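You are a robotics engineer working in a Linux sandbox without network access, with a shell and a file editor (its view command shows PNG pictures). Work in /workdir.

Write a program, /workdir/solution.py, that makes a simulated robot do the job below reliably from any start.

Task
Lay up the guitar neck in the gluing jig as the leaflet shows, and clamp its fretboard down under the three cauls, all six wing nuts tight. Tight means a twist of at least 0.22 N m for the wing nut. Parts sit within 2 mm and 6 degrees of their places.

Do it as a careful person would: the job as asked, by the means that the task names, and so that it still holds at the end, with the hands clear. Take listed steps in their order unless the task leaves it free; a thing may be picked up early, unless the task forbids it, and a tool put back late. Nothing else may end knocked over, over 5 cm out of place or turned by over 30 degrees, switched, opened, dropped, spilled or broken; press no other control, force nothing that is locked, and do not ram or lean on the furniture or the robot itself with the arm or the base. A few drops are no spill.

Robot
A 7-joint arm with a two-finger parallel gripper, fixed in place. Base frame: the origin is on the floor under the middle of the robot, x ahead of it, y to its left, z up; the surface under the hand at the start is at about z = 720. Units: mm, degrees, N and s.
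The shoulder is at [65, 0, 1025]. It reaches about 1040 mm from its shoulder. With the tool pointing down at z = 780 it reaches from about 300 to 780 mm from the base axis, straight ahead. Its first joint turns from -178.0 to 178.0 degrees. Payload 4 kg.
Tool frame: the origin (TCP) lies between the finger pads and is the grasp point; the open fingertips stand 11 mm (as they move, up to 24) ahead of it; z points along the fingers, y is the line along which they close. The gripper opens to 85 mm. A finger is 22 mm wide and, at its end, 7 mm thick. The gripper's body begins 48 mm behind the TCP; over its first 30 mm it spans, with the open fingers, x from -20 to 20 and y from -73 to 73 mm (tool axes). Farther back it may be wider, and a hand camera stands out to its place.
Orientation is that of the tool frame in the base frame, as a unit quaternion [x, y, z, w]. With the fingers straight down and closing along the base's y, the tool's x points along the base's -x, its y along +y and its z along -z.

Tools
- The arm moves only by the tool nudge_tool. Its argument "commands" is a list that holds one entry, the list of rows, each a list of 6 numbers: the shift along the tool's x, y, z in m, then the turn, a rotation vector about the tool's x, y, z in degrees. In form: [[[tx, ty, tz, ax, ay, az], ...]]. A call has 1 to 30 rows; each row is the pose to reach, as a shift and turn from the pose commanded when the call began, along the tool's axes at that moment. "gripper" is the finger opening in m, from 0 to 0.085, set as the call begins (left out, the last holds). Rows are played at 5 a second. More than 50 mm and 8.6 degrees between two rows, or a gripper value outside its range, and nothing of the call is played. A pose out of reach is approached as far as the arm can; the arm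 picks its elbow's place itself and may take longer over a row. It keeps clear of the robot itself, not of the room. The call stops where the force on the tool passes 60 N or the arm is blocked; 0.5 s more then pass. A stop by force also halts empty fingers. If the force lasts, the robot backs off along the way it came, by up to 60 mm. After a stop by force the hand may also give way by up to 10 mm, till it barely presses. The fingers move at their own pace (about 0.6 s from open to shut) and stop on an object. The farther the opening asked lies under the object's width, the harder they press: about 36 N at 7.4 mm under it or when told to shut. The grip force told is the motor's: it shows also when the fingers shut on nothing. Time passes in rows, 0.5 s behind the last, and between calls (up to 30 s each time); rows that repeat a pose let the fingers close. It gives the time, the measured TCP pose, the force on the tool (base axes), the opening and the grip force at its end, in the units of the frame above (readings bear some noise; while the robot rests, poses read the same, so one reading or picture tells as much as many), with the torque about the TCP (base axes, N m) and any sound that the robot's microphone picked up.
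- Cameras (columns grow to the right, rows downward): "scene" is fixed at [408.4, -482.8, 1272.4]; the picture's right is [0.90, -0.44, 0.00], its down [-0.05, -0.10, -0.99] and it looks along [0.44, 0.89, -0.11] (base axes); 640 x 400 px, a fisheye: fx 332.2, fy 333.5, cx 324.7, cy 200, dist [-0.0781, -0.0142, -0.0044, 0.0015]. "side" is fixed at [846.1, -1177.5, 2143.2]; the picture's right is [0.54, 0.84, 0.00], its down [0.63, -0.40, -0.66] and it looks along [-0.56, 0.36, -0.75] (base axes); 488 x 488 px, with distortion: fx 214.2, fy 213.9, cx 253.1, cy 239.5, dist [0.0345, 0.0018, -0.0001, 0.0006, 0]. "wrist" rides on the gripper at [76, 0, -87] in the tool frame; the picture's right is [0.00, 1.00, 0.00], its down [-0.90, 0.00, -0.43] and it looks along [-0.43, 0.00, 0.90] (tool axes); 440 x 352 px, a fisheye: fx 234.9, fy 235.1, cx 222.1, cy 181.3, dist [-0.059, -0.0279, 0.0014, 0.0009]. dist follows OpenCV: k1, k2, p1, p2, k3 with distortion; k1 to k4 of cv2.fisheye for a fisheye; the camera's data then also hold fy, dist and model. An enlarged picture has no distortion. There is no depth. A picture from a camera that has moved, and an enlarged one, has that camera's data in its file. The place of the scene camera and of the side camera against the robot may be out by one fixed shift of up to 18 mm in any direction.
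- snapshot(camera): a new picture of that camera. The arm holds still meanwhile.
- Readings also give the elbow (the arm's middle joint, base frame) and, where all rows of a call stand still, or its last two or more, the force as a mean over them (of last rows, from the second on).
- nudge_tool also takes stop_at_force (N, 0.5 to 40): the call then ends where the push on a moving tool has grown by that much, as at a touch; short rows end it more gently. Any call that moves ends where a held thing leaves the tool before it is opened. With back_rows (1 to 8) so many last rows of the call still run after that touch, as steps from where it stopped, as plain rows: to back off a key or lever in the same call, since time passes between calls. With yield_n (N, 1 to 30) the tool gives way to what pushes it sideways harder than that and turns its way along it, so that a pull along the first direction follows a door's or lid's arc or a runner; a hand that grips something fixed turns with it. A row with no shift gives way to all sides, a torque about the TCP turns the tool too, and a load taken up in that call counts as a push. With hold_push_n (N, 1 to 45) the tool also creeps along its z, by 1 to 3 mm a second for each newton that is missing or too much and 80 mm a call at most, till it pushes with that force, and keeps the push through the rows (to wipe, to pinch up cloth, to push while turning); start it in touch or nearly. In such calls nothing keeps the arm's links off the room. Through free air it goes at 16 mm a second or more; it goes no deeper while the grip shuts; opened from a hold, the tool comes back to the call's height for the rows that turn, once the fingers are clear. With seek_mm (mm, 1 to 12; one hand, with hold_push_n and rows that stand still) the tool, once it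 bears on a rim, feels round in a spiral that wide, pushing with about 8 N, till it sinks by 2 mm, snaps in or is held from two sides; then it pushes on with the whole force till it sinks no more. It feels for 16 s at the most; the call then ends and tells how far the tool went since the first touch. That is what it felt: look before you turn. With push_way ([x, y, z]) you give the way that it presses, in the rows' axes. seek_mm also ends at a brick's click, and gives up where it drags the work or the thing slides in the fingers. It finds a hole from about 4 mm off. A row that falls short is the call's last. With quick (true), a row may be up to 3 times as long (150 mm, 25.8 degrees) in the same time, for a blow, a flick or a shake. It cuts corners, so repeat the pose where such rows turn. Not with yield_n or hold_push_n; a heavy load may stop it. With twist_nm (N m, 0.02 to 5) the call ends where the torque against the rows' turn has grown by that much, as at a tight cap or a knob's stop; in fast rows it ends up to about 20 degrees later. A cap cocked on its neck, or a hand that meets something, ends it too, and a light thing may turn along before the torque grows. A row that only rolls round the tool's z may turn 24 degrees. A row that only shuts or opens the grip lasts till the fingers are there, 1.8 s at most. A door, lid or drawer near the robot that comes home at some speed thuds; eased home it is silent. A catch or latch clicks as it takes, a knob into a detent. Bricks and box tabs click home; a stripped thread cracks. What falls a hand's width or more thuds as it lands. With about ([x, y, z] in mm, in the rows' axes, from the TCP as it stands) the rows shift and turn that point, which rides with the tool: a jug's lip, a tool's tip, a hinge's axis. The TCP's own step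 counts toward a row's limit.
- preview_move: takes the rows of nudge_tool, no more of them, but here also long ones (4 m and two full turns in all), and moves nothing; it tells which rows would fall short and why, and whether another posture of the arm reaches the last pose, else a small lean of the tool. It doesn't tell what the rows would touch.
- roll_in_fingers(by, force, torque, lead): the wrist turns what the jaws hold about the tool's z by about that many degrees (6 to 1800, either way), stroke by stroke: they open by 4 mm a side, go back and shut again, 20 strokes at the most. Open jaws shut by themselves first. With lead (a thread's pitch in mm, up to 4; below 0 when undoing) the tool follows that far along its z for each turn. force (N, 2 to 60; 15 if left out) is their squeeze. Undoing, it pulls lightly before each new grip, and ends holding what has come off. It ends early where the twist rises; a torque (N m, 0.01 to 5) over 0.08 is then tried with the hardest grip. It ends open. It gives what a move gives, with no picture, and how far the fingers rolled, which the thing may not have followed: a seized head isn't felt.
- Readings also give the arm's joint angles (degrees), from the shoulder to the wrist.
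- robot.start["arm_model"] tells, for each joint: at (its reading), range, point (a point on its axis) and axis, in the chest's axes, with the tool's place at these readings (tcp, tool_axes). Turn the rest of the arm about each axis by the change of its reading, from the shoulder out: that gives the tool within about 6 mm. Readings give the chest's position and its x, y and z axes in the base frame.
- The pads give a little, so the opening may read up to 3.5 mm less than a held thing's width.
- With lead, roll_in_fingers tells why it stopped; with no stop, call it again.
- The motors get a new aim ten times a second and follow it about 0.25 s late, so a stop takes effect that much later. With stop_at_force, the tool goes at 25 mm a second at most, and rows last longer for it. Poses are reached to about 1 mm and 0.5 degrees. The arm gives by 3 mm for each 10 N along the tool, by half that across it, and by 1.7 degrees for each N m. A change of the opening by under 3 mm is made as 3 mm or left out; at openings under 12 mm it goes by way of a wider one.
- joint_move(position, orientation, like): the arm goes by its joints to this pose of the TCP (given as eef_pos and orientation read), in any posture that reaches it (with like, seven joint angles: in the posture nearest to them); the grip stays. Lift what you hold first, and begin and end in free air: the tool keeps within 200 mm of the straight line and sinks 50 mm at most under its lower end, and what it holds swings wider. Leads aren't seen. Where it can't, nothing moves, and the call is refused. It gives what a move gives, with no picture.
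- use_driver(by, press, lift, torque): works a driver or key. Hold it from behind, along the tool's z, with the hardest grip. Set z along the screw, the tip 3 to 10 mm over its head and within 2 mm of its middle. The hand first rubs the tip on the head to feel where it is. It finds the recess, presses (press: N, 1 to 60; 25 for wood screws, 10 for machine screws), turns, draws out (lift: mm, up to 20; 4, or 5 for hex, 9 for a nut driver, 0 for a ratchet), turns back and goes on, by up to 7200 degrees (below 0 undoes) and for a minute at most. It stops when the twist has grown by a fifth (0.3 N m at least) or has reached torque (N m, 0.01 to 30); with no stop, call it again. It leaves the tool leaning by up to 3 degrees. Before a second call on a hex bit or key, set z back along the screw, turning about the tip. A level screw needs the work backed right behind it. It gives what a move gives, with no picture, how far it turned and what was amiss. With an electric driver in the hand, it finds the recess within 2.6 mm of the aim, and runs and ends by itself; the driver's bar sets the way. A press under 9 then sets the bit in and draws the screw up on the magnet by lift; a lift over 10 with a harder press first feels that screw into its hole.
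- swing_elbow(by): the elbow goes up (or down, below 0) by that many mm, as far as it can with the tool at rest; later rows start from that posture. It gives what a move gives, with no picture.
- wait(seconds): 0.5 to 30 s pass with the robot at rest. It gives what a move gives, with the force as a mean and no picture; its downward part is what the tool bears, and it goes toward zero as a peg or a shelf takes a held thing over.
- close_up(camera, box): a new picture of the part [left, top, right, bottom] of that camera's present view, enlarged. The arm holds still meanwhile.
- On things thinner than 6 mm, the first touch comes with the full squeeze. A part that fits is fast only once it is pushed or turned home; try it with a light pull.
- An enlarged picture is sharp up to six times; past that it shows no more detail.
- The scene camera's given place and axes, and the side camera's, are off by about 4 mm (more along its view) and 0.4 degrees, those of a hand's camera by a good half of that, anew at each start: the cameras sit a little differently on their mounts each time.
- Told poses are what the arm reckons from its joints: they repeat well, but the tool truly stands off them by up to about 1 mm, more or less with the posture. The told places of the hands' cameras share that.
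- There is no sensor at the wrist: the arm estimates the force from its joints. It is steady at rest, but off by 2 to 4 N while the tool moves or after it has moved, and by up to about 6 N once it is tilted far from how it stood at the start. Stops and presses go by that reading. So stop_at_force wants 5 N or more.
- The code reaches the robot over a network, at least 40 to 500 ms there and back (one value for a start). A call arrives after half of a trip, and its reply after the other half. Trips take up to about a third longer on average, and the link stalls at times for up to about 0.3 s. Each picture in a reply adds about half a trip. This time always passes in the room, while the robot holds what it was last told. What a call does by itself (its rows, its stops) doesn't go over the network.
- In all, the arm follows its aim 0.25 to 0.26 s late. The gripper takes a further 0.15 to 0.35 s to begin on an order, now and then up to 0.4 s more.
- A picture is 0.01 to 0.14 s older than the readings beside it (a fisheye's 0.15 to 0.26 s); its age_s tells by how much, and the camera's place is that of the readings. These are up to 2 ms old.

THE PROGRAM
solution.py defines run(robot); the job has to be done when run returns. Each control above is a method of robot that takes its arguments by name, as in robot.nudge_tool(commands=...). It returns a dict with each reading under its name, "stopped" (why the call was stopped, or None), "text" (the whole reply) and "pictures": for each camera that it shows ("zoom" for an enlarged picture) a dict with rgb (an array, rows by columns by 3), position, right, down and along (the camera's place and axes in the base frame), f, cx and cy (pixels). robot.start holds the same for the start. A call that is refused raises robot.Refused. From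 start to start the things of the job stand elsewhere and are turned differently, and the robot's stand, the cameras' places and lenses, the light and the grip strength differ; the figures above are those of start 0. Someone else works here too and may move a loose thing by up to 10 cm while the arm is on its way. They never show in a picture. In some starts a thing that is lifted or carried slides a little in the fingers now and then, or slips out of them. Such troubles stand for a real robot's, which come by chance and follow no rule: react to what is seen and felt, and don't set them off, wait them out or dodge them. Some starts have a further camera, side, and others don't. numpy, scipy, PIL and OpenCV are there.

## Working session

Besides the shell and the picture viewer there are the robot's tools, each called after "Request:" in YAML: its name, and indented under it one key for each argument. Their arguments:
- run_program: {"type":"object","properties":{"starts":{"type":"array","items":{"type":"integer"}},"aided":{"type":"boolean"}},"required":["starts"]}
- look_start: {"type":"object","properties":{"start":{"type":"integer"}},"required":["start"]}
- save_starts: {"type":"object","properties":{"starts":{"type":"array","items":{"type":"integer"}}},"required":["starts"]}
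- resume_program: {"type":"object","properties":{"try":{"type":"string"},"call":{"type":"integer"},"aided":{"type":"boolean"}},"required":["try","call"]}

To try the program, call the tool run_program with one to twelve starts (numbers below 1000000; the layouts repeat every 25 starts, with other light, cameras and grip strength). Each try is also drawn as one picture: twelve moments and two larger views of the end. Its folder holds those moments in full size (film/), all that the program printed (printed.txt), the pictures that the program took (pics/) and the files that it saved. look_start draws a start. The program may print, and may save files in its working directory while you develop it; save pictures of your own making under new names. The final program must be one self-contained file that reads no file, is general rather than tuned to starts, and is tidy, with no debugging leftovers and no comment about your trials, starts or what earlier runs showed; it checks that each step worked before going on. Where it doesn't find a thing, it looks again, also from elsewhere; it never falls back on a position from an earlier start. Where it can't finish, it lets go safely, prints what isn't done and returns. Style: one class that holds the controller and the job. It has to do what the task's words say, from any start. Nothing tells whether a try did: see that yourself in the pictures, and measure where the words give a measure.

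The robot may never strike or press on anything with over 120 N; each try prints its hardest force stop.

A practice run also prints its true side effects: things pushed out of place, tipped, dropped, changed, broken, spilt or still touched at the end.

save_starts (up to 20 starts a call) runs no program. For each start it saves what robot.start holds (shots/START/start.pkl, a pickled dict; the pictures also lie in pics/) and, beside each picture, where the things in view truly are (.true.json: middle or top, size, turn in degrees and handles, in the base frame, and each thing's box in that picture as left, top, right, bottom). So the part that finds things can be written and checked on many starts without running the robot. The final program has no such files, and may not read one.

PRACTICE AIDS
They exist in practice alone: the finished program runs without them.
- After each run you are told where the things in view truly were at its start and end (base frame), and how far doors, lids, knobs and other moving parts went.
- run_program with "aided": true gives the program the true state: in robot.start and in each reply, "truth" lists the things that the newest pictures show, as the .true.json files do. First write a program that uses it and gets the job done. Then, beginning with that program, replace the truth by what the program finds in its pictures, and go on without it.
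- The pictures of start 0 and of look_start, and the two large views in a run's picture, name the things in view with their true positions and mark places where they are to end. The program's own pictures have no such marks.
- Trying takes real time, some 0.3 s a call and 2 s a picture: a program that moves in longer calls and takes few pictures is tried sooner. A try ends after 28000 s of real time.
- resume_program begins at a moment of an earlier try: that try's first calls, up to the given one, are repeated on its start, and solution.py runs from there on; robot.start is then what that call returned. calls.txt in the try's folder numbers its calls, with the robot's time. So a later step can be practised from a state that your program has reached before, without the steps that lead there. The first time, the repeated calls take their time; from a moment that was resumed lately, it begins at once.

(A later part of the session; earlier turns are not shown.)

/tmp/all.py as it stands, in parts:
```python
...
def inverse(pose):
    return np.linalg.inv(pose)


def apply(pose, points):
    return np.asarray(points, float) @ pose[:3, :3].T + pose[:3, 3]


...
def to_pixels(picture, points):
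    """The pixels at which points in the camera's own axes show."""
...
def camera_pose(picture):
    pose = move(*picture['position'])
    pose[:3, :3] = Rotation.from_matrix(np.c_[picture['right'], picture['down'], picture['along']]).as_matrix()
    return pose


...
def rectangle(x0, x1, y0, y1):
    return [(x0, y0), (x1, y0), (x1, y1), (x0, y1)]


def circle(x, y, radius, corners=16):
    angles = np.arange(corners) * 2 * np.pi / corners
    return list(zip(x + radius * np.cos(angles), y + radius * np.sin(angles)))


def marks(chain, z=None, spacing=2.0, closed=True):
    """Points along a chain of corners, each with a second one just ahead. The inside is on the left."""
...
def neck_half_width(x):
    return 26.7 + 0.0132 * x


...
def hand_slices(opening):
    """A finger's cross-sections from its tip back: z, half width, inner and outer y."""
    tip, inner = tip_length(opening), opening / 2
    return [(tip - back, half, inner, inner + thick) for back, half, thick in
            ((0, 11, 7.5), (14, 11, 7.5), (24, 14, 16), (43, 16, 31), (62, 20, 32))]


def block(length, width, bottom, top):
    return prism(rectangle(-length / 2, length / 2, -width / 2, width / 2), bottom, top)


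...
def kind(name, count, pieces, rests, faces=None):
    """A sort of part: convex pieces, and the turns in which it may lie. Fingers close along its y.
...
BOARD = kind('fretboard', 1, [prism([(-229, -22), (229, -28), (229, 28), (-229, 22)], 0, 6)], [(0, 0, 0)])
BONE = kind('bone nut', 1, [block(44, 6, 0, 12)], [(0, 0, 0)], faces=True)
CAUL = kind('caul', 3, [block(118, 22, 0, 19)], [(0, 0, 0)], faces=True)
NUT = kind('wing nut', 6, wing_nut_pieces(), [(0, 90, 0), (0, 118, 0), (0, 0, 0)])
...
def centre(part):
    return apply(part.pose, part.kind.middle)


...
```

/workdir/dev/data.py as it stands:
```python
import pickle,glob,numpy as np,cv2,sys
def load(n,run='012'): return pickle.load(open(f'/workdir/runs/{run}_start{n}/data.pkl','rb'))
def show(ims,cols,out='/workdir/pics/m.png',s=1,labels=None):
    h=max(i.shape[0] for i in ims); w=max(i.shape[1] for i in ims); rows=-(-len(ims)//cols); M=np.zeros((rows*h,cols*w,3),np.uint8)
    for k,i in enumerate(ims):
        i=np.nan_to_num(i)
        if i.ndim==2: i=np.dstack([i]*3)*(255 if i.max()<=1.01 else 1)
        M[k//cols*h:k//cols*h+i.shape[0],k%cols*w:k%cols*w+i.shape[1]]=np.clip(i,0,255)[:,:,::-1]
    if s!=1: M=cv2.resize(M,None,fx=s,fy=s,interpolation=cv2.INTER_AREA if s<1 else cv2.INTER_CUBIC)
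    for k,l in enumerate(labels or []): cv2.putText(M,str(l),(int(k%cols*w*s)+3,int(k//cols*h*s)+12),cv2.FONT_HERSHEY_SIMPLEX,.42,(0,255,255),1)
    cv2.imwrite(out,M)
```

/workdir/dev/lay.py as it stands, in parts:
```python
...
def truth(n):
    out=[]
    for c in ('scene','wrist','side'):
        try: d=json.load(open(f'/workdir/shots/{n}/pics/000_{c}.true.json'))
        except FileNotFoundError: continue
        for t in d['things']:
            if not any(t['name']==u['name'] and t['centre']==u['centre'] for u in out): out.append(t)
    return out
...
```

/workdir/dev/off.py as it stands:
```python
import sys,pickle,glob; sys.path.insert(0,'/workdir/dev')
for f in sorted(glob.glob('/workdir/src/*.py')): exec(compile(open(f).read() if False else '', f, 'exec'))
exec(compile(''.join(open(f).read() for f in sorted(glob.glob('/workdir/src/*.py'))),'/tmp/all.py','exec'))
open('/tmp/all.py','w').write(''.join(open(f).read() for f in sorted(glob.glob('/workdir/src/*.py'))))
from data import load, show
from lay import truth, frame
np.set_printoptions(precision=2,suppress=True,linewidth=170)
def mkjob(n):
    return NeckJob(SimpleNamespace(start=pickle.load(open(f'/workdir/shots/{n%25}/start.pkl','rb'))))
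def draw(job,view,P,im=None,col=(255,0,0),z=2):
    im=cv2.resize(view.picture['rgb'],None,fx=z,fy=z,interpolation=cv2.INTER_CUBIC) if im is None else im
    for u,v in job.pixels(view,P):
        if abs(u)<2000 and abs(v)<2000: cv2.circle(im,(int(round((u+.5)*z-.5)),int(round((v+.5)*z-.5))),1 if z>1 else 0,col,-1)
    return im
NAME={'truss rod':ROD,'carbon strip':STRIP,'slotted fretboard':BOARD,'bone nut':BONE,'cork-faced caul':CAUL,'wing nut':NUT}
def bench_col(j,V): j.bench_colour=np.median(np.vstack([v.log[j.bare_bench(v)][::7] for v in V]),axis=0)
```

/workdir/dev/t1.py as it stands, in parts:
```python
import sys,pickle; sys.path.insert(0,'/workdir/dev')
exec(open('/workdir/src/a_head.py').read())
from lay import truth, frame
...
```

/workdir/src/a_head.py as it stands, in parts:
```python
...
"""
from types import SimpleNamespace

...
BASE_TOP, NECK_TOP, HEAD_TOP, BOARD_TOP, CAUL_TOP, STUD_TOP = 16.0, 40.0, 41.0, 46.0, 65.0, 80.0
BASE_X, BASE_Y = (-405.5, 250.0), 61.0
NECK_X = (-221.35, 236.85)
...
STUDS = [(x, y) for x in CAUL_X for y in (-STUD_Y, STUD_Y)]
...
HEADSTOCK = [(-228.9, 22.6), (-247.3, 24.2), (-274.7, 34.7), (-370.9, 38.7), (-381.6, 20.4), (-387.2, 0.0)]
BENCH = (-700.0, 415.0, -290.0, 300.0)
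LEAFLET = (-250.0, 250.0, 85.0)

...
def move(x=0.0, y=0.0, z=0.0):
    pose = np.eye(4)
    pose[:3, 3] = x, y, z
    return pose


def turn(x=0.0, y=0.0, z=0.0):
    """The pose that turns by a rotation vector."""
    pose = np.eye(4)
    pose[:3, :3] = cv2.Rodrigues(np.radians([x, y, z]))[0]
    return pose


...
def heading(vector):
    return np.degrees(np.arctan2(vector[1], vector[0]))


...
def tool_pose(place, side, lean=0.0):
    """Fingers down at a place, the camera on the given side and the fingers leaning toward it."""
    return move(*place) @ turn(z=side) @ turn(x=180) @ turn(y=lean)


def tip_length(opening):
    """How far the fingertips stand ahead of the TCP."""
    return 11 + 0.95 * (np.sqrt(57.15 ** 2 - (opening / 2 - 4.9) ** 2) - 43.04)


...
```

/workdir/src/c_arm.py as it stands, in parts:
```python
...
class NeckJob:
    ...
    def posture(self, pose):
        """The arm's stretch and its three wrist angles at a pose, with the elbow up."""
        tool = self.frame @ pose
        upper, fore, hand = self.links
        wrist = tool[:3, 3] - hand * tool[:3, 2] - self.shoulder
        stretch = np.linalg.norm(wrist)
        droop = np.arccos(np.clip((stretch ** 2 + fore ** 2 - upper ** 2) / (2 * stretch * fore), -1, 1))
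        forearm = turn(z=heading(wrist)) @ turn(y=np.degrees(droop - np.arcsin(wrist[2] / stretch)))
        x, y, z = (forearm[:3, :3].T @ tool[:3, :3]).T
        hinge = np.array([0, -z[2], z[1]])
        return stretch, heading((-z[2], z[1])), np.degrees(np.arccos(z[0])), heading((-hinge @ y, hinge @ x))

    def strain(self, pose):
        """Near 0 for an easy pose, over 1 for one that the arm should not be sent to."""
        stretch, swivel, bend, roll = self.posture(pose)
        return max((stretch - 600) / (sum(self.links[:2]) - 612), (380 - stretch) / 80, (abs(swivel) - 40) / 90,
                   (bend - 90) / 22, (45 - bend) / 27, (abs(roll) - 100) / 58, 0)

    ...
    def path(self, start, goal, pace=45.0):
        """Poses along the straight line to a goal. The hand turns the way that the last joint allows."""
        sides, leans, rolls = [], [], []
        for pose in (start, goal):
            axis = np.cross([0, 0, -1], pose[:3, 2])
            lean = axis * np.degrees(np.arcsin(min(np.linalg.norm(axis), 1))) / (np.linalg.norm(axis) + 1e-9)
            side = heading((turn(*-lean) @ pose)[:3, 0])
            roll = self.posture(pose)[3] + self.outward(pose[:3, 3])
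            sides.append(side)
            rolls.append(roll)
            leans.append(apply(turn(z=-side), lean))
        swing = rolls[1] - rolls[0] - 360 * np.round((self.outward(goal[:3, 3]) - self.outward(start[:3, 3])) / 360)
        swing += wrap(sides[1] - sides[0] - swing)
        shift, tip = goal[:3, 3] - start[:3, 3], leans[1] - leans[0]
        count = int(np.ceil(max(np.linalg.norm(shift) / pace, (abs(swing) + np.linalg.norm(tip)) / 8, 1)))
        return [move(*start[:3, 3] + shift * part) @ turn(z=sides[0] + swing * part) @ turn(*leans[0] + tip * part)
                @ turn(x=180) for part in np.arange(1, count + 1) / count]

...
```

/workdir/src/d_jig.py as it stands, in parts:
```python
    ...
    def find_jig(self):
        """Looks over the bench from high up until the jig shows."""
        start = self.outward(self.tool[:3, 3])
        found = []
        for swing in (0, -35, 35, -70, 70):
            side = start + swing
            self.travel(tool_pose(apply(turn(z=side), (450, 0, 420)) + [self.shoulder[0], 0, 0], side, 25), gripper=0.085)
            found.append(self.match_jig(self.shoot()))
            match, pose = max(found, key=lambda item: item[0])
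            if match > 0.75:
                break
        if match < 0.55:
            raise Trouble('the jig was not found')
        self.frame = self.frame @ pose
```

View /workdir/pics/m.png

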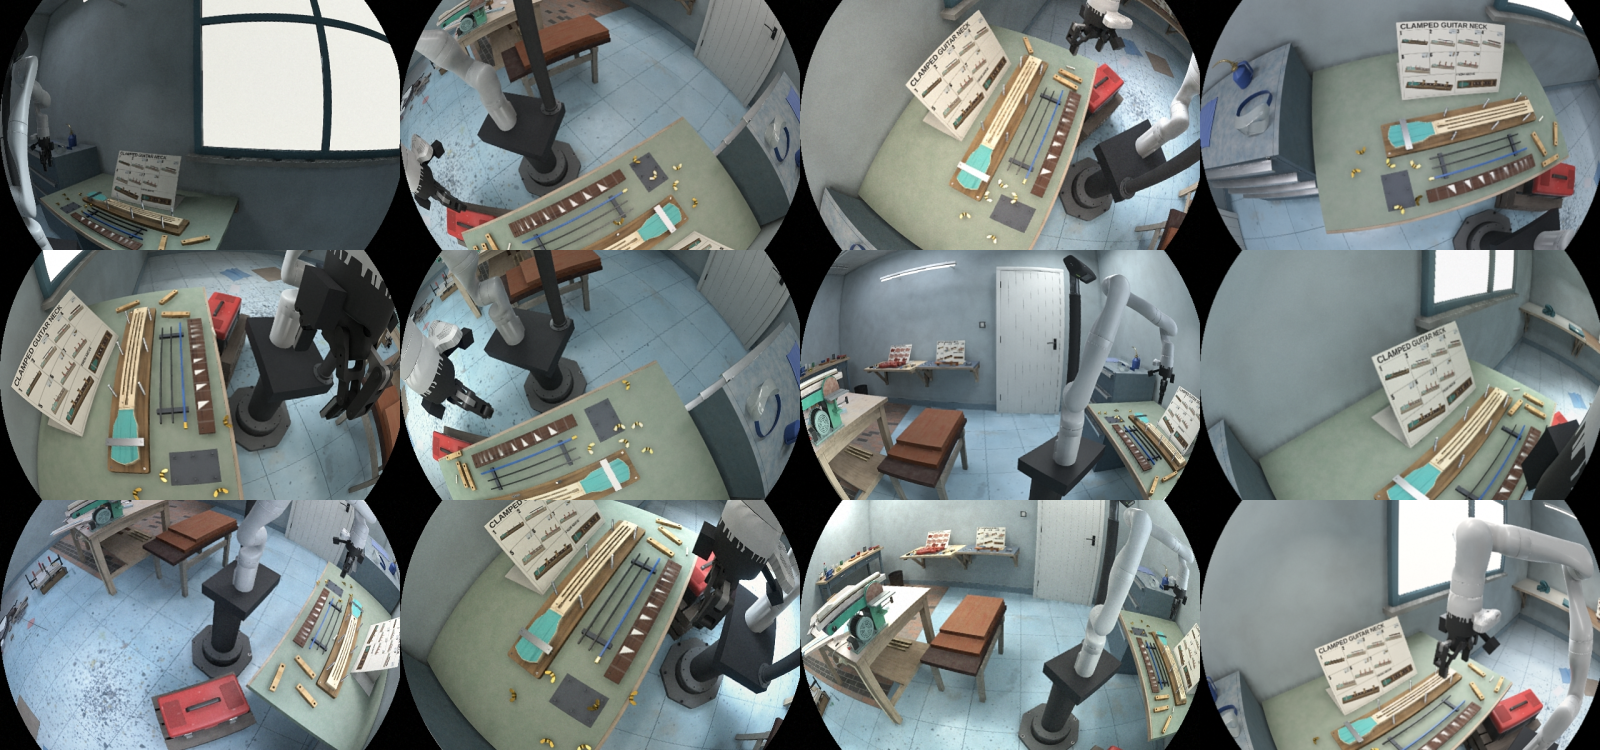

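```bash
cd /workdir && cat > dev/t11.py <<'E'
exec(open('/workdir/dev/off.py').read())
ims=[]
for n in (11,4,5):
    j=mkjob(n); s=j.robot.start; p=s['pictures']['scene']; C=inverse(camera_pose(p))@j.measured
    cam=apply(j.mount,block(44,44,-25,0)); kin=np.array([(0,0,0),(0,0,-48),(0,0,-150),(45,0,-150),(-45,0,-150),(0,45,-150),(0,-45,-150)])
    px=to_pixels(p,apply(C,cam)); c=to_pixels(p,apply(C,[30,0,-70.])); r=int(p['f']*130/np.linalg.norm(apply(C,[30,0,-70.]))); z=250/r
    M=np.array([[z,0,250-z*c[0]],[0,z,250-z*c[1]]]); im=cv2.warpAffine(np.clip((p['rgb']/255.)**.5*255,0,255).astype(np.uint8),M,(500,500),flags=cv2.INTER_CUBIC)
    for q in px: cv2.circle(im,tuple((M@[*q,1]).astype(int).tolist()),3,(255,0,0),-1)
    for q in to_pixels(p,apply(C,kin)): cv2.circle(im,tuple((M@[*q,1]).astype(int).tolist()),3,(0,255,0),-1)
    ims.append(im)
show(ims,3)
E
python3 dev/t11.py
```

```text
(no output)
```

View /workdir/pics/m.png

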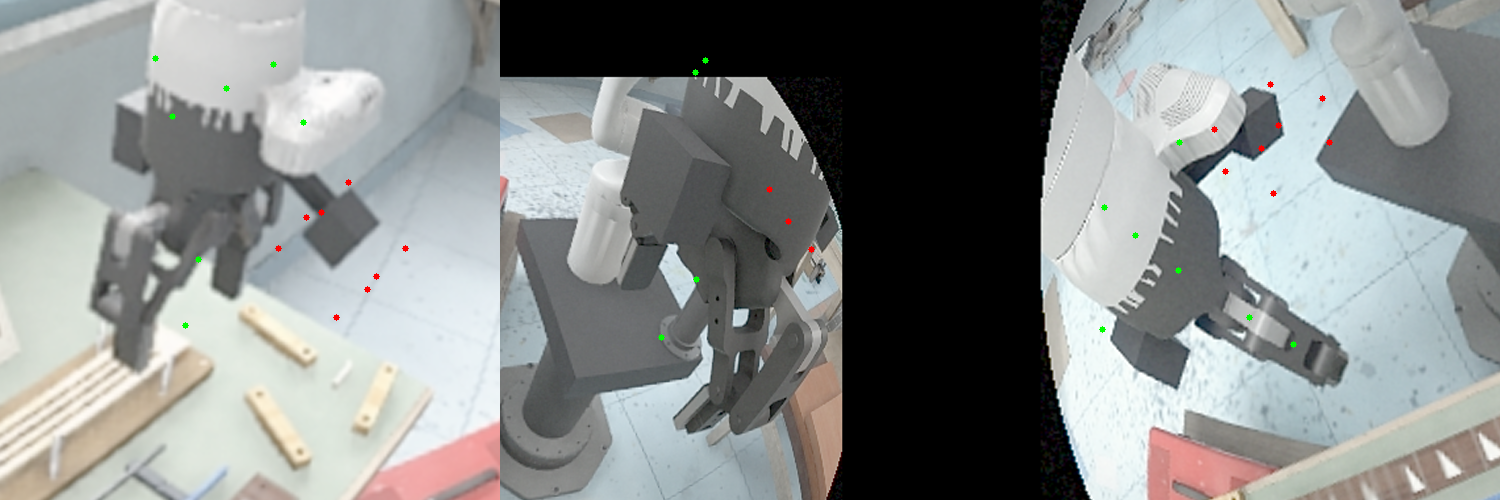

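```bash
cd /workdir && python3 - <<'E'
import re
def sub(f,a,b,c=1):
    s=open(f).read(); assert a in s,(f,a); open(f,'w').write(s.replace(a,b,c))
sub('src/a_head.py','from types import SimpleNamespace','from functools import lru_cache\nfrom itertools import product\nfrom types import SimpleNamespace')
sub('src/a_head.py','LEAFLET = (-250.0, 250.0, 85.0)','LEAFLET = (-310.0, 250.0, 85.0)\nCABINET_X = -665.0\nMAP_CORNER, MAP_SIZE = np.array([-900.0, -500.0]), (900, 1500)\nMARGINS = (6, 4, 2, 1)')
sub('src/c_arm.py','''        """The arm's stretch and its three wrist angles at a pose, with the elbow up."""''','''        """The arm's stretch, the upper arm's lean and the three wrist angles at a pose, with the elbow up."""''')
sub('src/c_arm.py','''        forearm = turn(z=heading(wrist)) @ turn(y=np.degrees(droop - np.arcsin(wrist[2] / stretch)))
''','''        rise = np.arcsin(wrist[2] / stretch)
        lean = 90 - np.degrees(rise + np.arcsin(fore * np.sin(droop) / upper))
        forearm = turn(z=heading(wrist)) @ turn(y=np.degrees(droop - rise))
''')
sub('src/c_arm.py','return stretch, heading((-z[2]','return stretch, lean, heading((-z[2]')
sub('src/c_arm.py','stretch, swivel, bend, roll = self.posture(pose)','stretch, lean, swivel, bend, roll = self.posture(pose)')
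sub('src/c_arm.py','''(380 - stretch) / 80, (abs(swivel) - 40) / 90,
                   (bend - 90) / 22,''','''(380 - stretch) / 80, (24 - lean) / 12,
                   (abs(swivel) - 40) / 90, (bend - 90) / 22,''')
sub('src/c_arm.py','self.posture(pose)[3]','self.posture(pose)[4]')
sub('src/d_jig.py','(450, 0, 420)) + [self.shoulder[0], 0, 0], side, 25)','(510, 0, 340)) + [self.shoulder[0], 0, 0], side, 18)')
E
cat > src/b_world.py <<'E'
def fixtures():
    """The outlines and heights of what is fixed on the bench."""
    head, heel = NECK_X
    shapes = [(rectangle(*BASE_X, -BASE_Y, BASE_Y), BASE_TOP), (rectangle(-336, -315, -BASE_Y, BASE_Y), 44),
              (HEADSTOCK + [(x, -y) for x, y in HEADSTOCK[::-1]], HEAD_TOP),
              ([(x, sign * neck_half_width(x)) for x, sign in ((head, -1), (heel, -1), (heel, 1), (head, 1))], NECK_TOP),
              (rectangle(-438.7, -346.3, -240.7, -112.7), 2), (rectangle(-900, CABINET_X, -250, 400), 300)]
    shapes += [(circle(x, y, 4), STUD_TOP) for x, y in STUDS]
    shapes += [(circle(x, y, 7), 8) for x in (-424.6, -360) for y in (-128, -177, -226.6)]
    shapes += [(rectangle(x - 8, x + 8, -252, -82), 8) for x in (-225.5, 75)]
    shapes += [(rectangle(x - 8, x + 8, y - 9, y + 9), 13) for x in (-225.5, 75) for y in (-147.5, -113.5)]
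    return shapes + [(rectangle(*LEAFLET[:2], LEAFLET[2] + back, 400), 15 + 1.4 * back) for back in range(0, 200, 10)]


def height_map(parts):
    """The height of the fixtures and of some parts, for each square millimetre of the bench."""
    shapes = fixtures()
    for corners in (apply(part.pose, piece) for part in parts for piece in part.kind.pieces):
        shapes.append((cv2.convexHull(corners[:, :2].astype(np.float32))[:, 0], corners[:, 2].max()))
    heights = np.zeros(MAP_SIZE, np.float32)
    for outline, top in sorted(shapes, key=lambda shape: shape[1]):
        cv2.fillPoly(heights, [np.round((outline - MAP_CORNER) * 16).astype(np.int32)], float(top), shift=4)
    return heights


def height_at(heights, points):
    cells = np.clip(np.round(points[..., :2] - MAP_CORNER).astype(int), 0, np.subtract(MAP_SIZE[::-1], 1))
    return heights[..., cells[..., 1], cells[..., 0]]


def widened(heights):
    """A height map for each margin, with everything on it wider by that margin."""
    return np.array([cv2.dilate(heights, cv2.getStructuringElement(cv2.MORPH_ELLIPSE, (2 * margin + 1,) * 2))
                     for margin in MARGINS])


@lru_cache(maxsize=None)
def hand_points(narrow, wide):
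    """Points on the hand's outside, while its fingers go from one opening to another."""
    rings = []
    for opening in (narrow, wide):
        slices = np.array(hand_slices(opening))[::-1]
        for z in slices[-1, 0] - np.r_[0:24:3, 24:70:6]:
            half, inner, outer = (np.interp(z, slices[:, 0], column) for column in slices.T[1:])
            rings += [marks(rectangle(-half, half, sign * inner, sign * outer), z, 3.0) for sign in (-1, 1)]
    reach = min(wide / 2 + 38, 73)
    solids = [(rectangle(-20, 20, -reach, reach), -48, -78), (circle(0, 0, 46), -78, -360),
              (rectangle(58, 93, -16, 16), -79, -120), (rectangle(40, 90, -46, 46), -135, -185),
              (rectangle(-72, -37, -22, 22), -110, -165)]
    rings += [marks(outline, z, 7.0) for outline, front, back in solids for z in np.linspace(front, back, (front - back) // 12 + 2)]
    return np.concatenate(rings)[:, 0]


def level_axes(part):
    """Axes in a part's middle with z up and y across the part."""
    return move(*centre(part)) @ turn(z=heading(part.pose[:3, 1]) - 90)


def upright(part):
    return part.pose[2, 2] > 0.95


def grasps(part):
    """The ways to take a part: each with the tool's pose, the width it grips and a cost for being awkward."""
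    sort = part.kind
    lying_nut = sort is NUT and not upright(part)
    leans = (0, -10, 10, -20, 20, -30, 30, -40, 45, 60) if sort in (NUT, BONE) else (0, -8, 8, -16, 16, -25, 25)
    for across in (0, 90) if lying_nut or sort is BONE else (0,):
        axes = level_axes(part) @ turn(z=across)
        corners = apply(inverse(axes) @ part.pose, sort.corners)
        low, high = corners.min(axis=0), corners.max(axis=0)
        width = min(high[1] - low[1], 52) if sort is BOARD else sort.size[1 - across // 90] if sort is not NUT and upright(part) else high[1] - low[1]
        wings = apply(inverse(axes) @ part.pose, (0, 0, 14))[0] if lying_nut and not across else 0
        for offset, side, lean, roll in product(sort.offsets, (0, 180), leans, (0, -10, 10, -18, 18) if sort is CAUL else (0,)):
            pose = tool_pose((0, 0, 0), side, lean) @ turn(x=roll)
            tips = apply(pose, [(x, y * width / 2, tip_length(width)) for x in (-11, 11) for y in (-1, 1)])
            place = np.array([offset + wings, (low[1] + high[1]) / 2, 0]) - tips.mean(axis=0)
            if lean:
                ahead = np.sign(lean) * pose[0, 0] / abs(pose[0, 0])
                place[0] = offset + wings - tips[tips[:, 2].argmin(), 0] - ahead * np.clip(80 / abs(lean), 1.5, 11)
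            bite = 30 if lying_nut or across else sort.bite + abs(roll) / 2
            rise = (corners[:, 2] * 0).max() + apply(inverse(axes) @ part.pose, (offset, 0, 0))[2] - apply(inverse(axes) @ part.pose, (0, 0, 0))[2]
            top = high[2] if sort.size[0] < 100 else sort.size[2] / 2 + rise
            place[2] = max(top - bite, low[2] + 0.5) - tips[:, 2].min()
            cost = abs(lean) / 30 + abs(roll) / 8 + abs(offset - sort.offsets[0]) / 60 + across / 90
            yield SimpleNamespace(pose=axes @ move(*place) @ pose, width=width, cost=cost, plain=not (roll or across),
                                  low=bite > top - low[2])


E
python3 - <<'E'
import pickle,numpy as np,sys
sys.path.insert(0,'/workdir/dev')
from lay import *
for n in range(12):
    T=truth(n); s=pickle.load(open(f'/workdir/shots/{n}/start.pkl','rb')); sh=np.array(s['arm_model']['point'][1])+s['chest position']
    print(n,sh.round(),' '.join(t['name'][:4]+':%d'%np.linalg.norm(np.array(t['centre'][:2])-sh[:2]) for t in T if t['name']!='leaflet' and np.linalg.norm(np.array(t['centre'][:2])-sh[:2])>690))
E
```

```text
0 [  66.    0. 1025.] wing:746 wing:754
1 [  59.   -5. 1025.] wing:821 wing:720 wing:727
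2 [  64.   -4. 1025.] cork:726 wing:755 wing:709 wing:767
3 [  65.   -2. 1025.] wing:706 wing:818 wing:796
4 [  65.   -2. 1025.] wing:690
5 [  63.   -4. 1025.] bone:694 wing:691
6 [  63.   -4. 1025.] wing:782 wing:713
7 [  65.   -2. 1025.] bone:803 cork:725
8 [  58.   -5. 1025.] wing:789 wing:728 wing:730
9 [  64.   -4. 1025.] wing:764 wing:694 wing:816
10 [  64.   -3. 1025.] wing:793 wing:802 wing:719
11 [  58.   -5. 1025.] wing:802 wing:839
```

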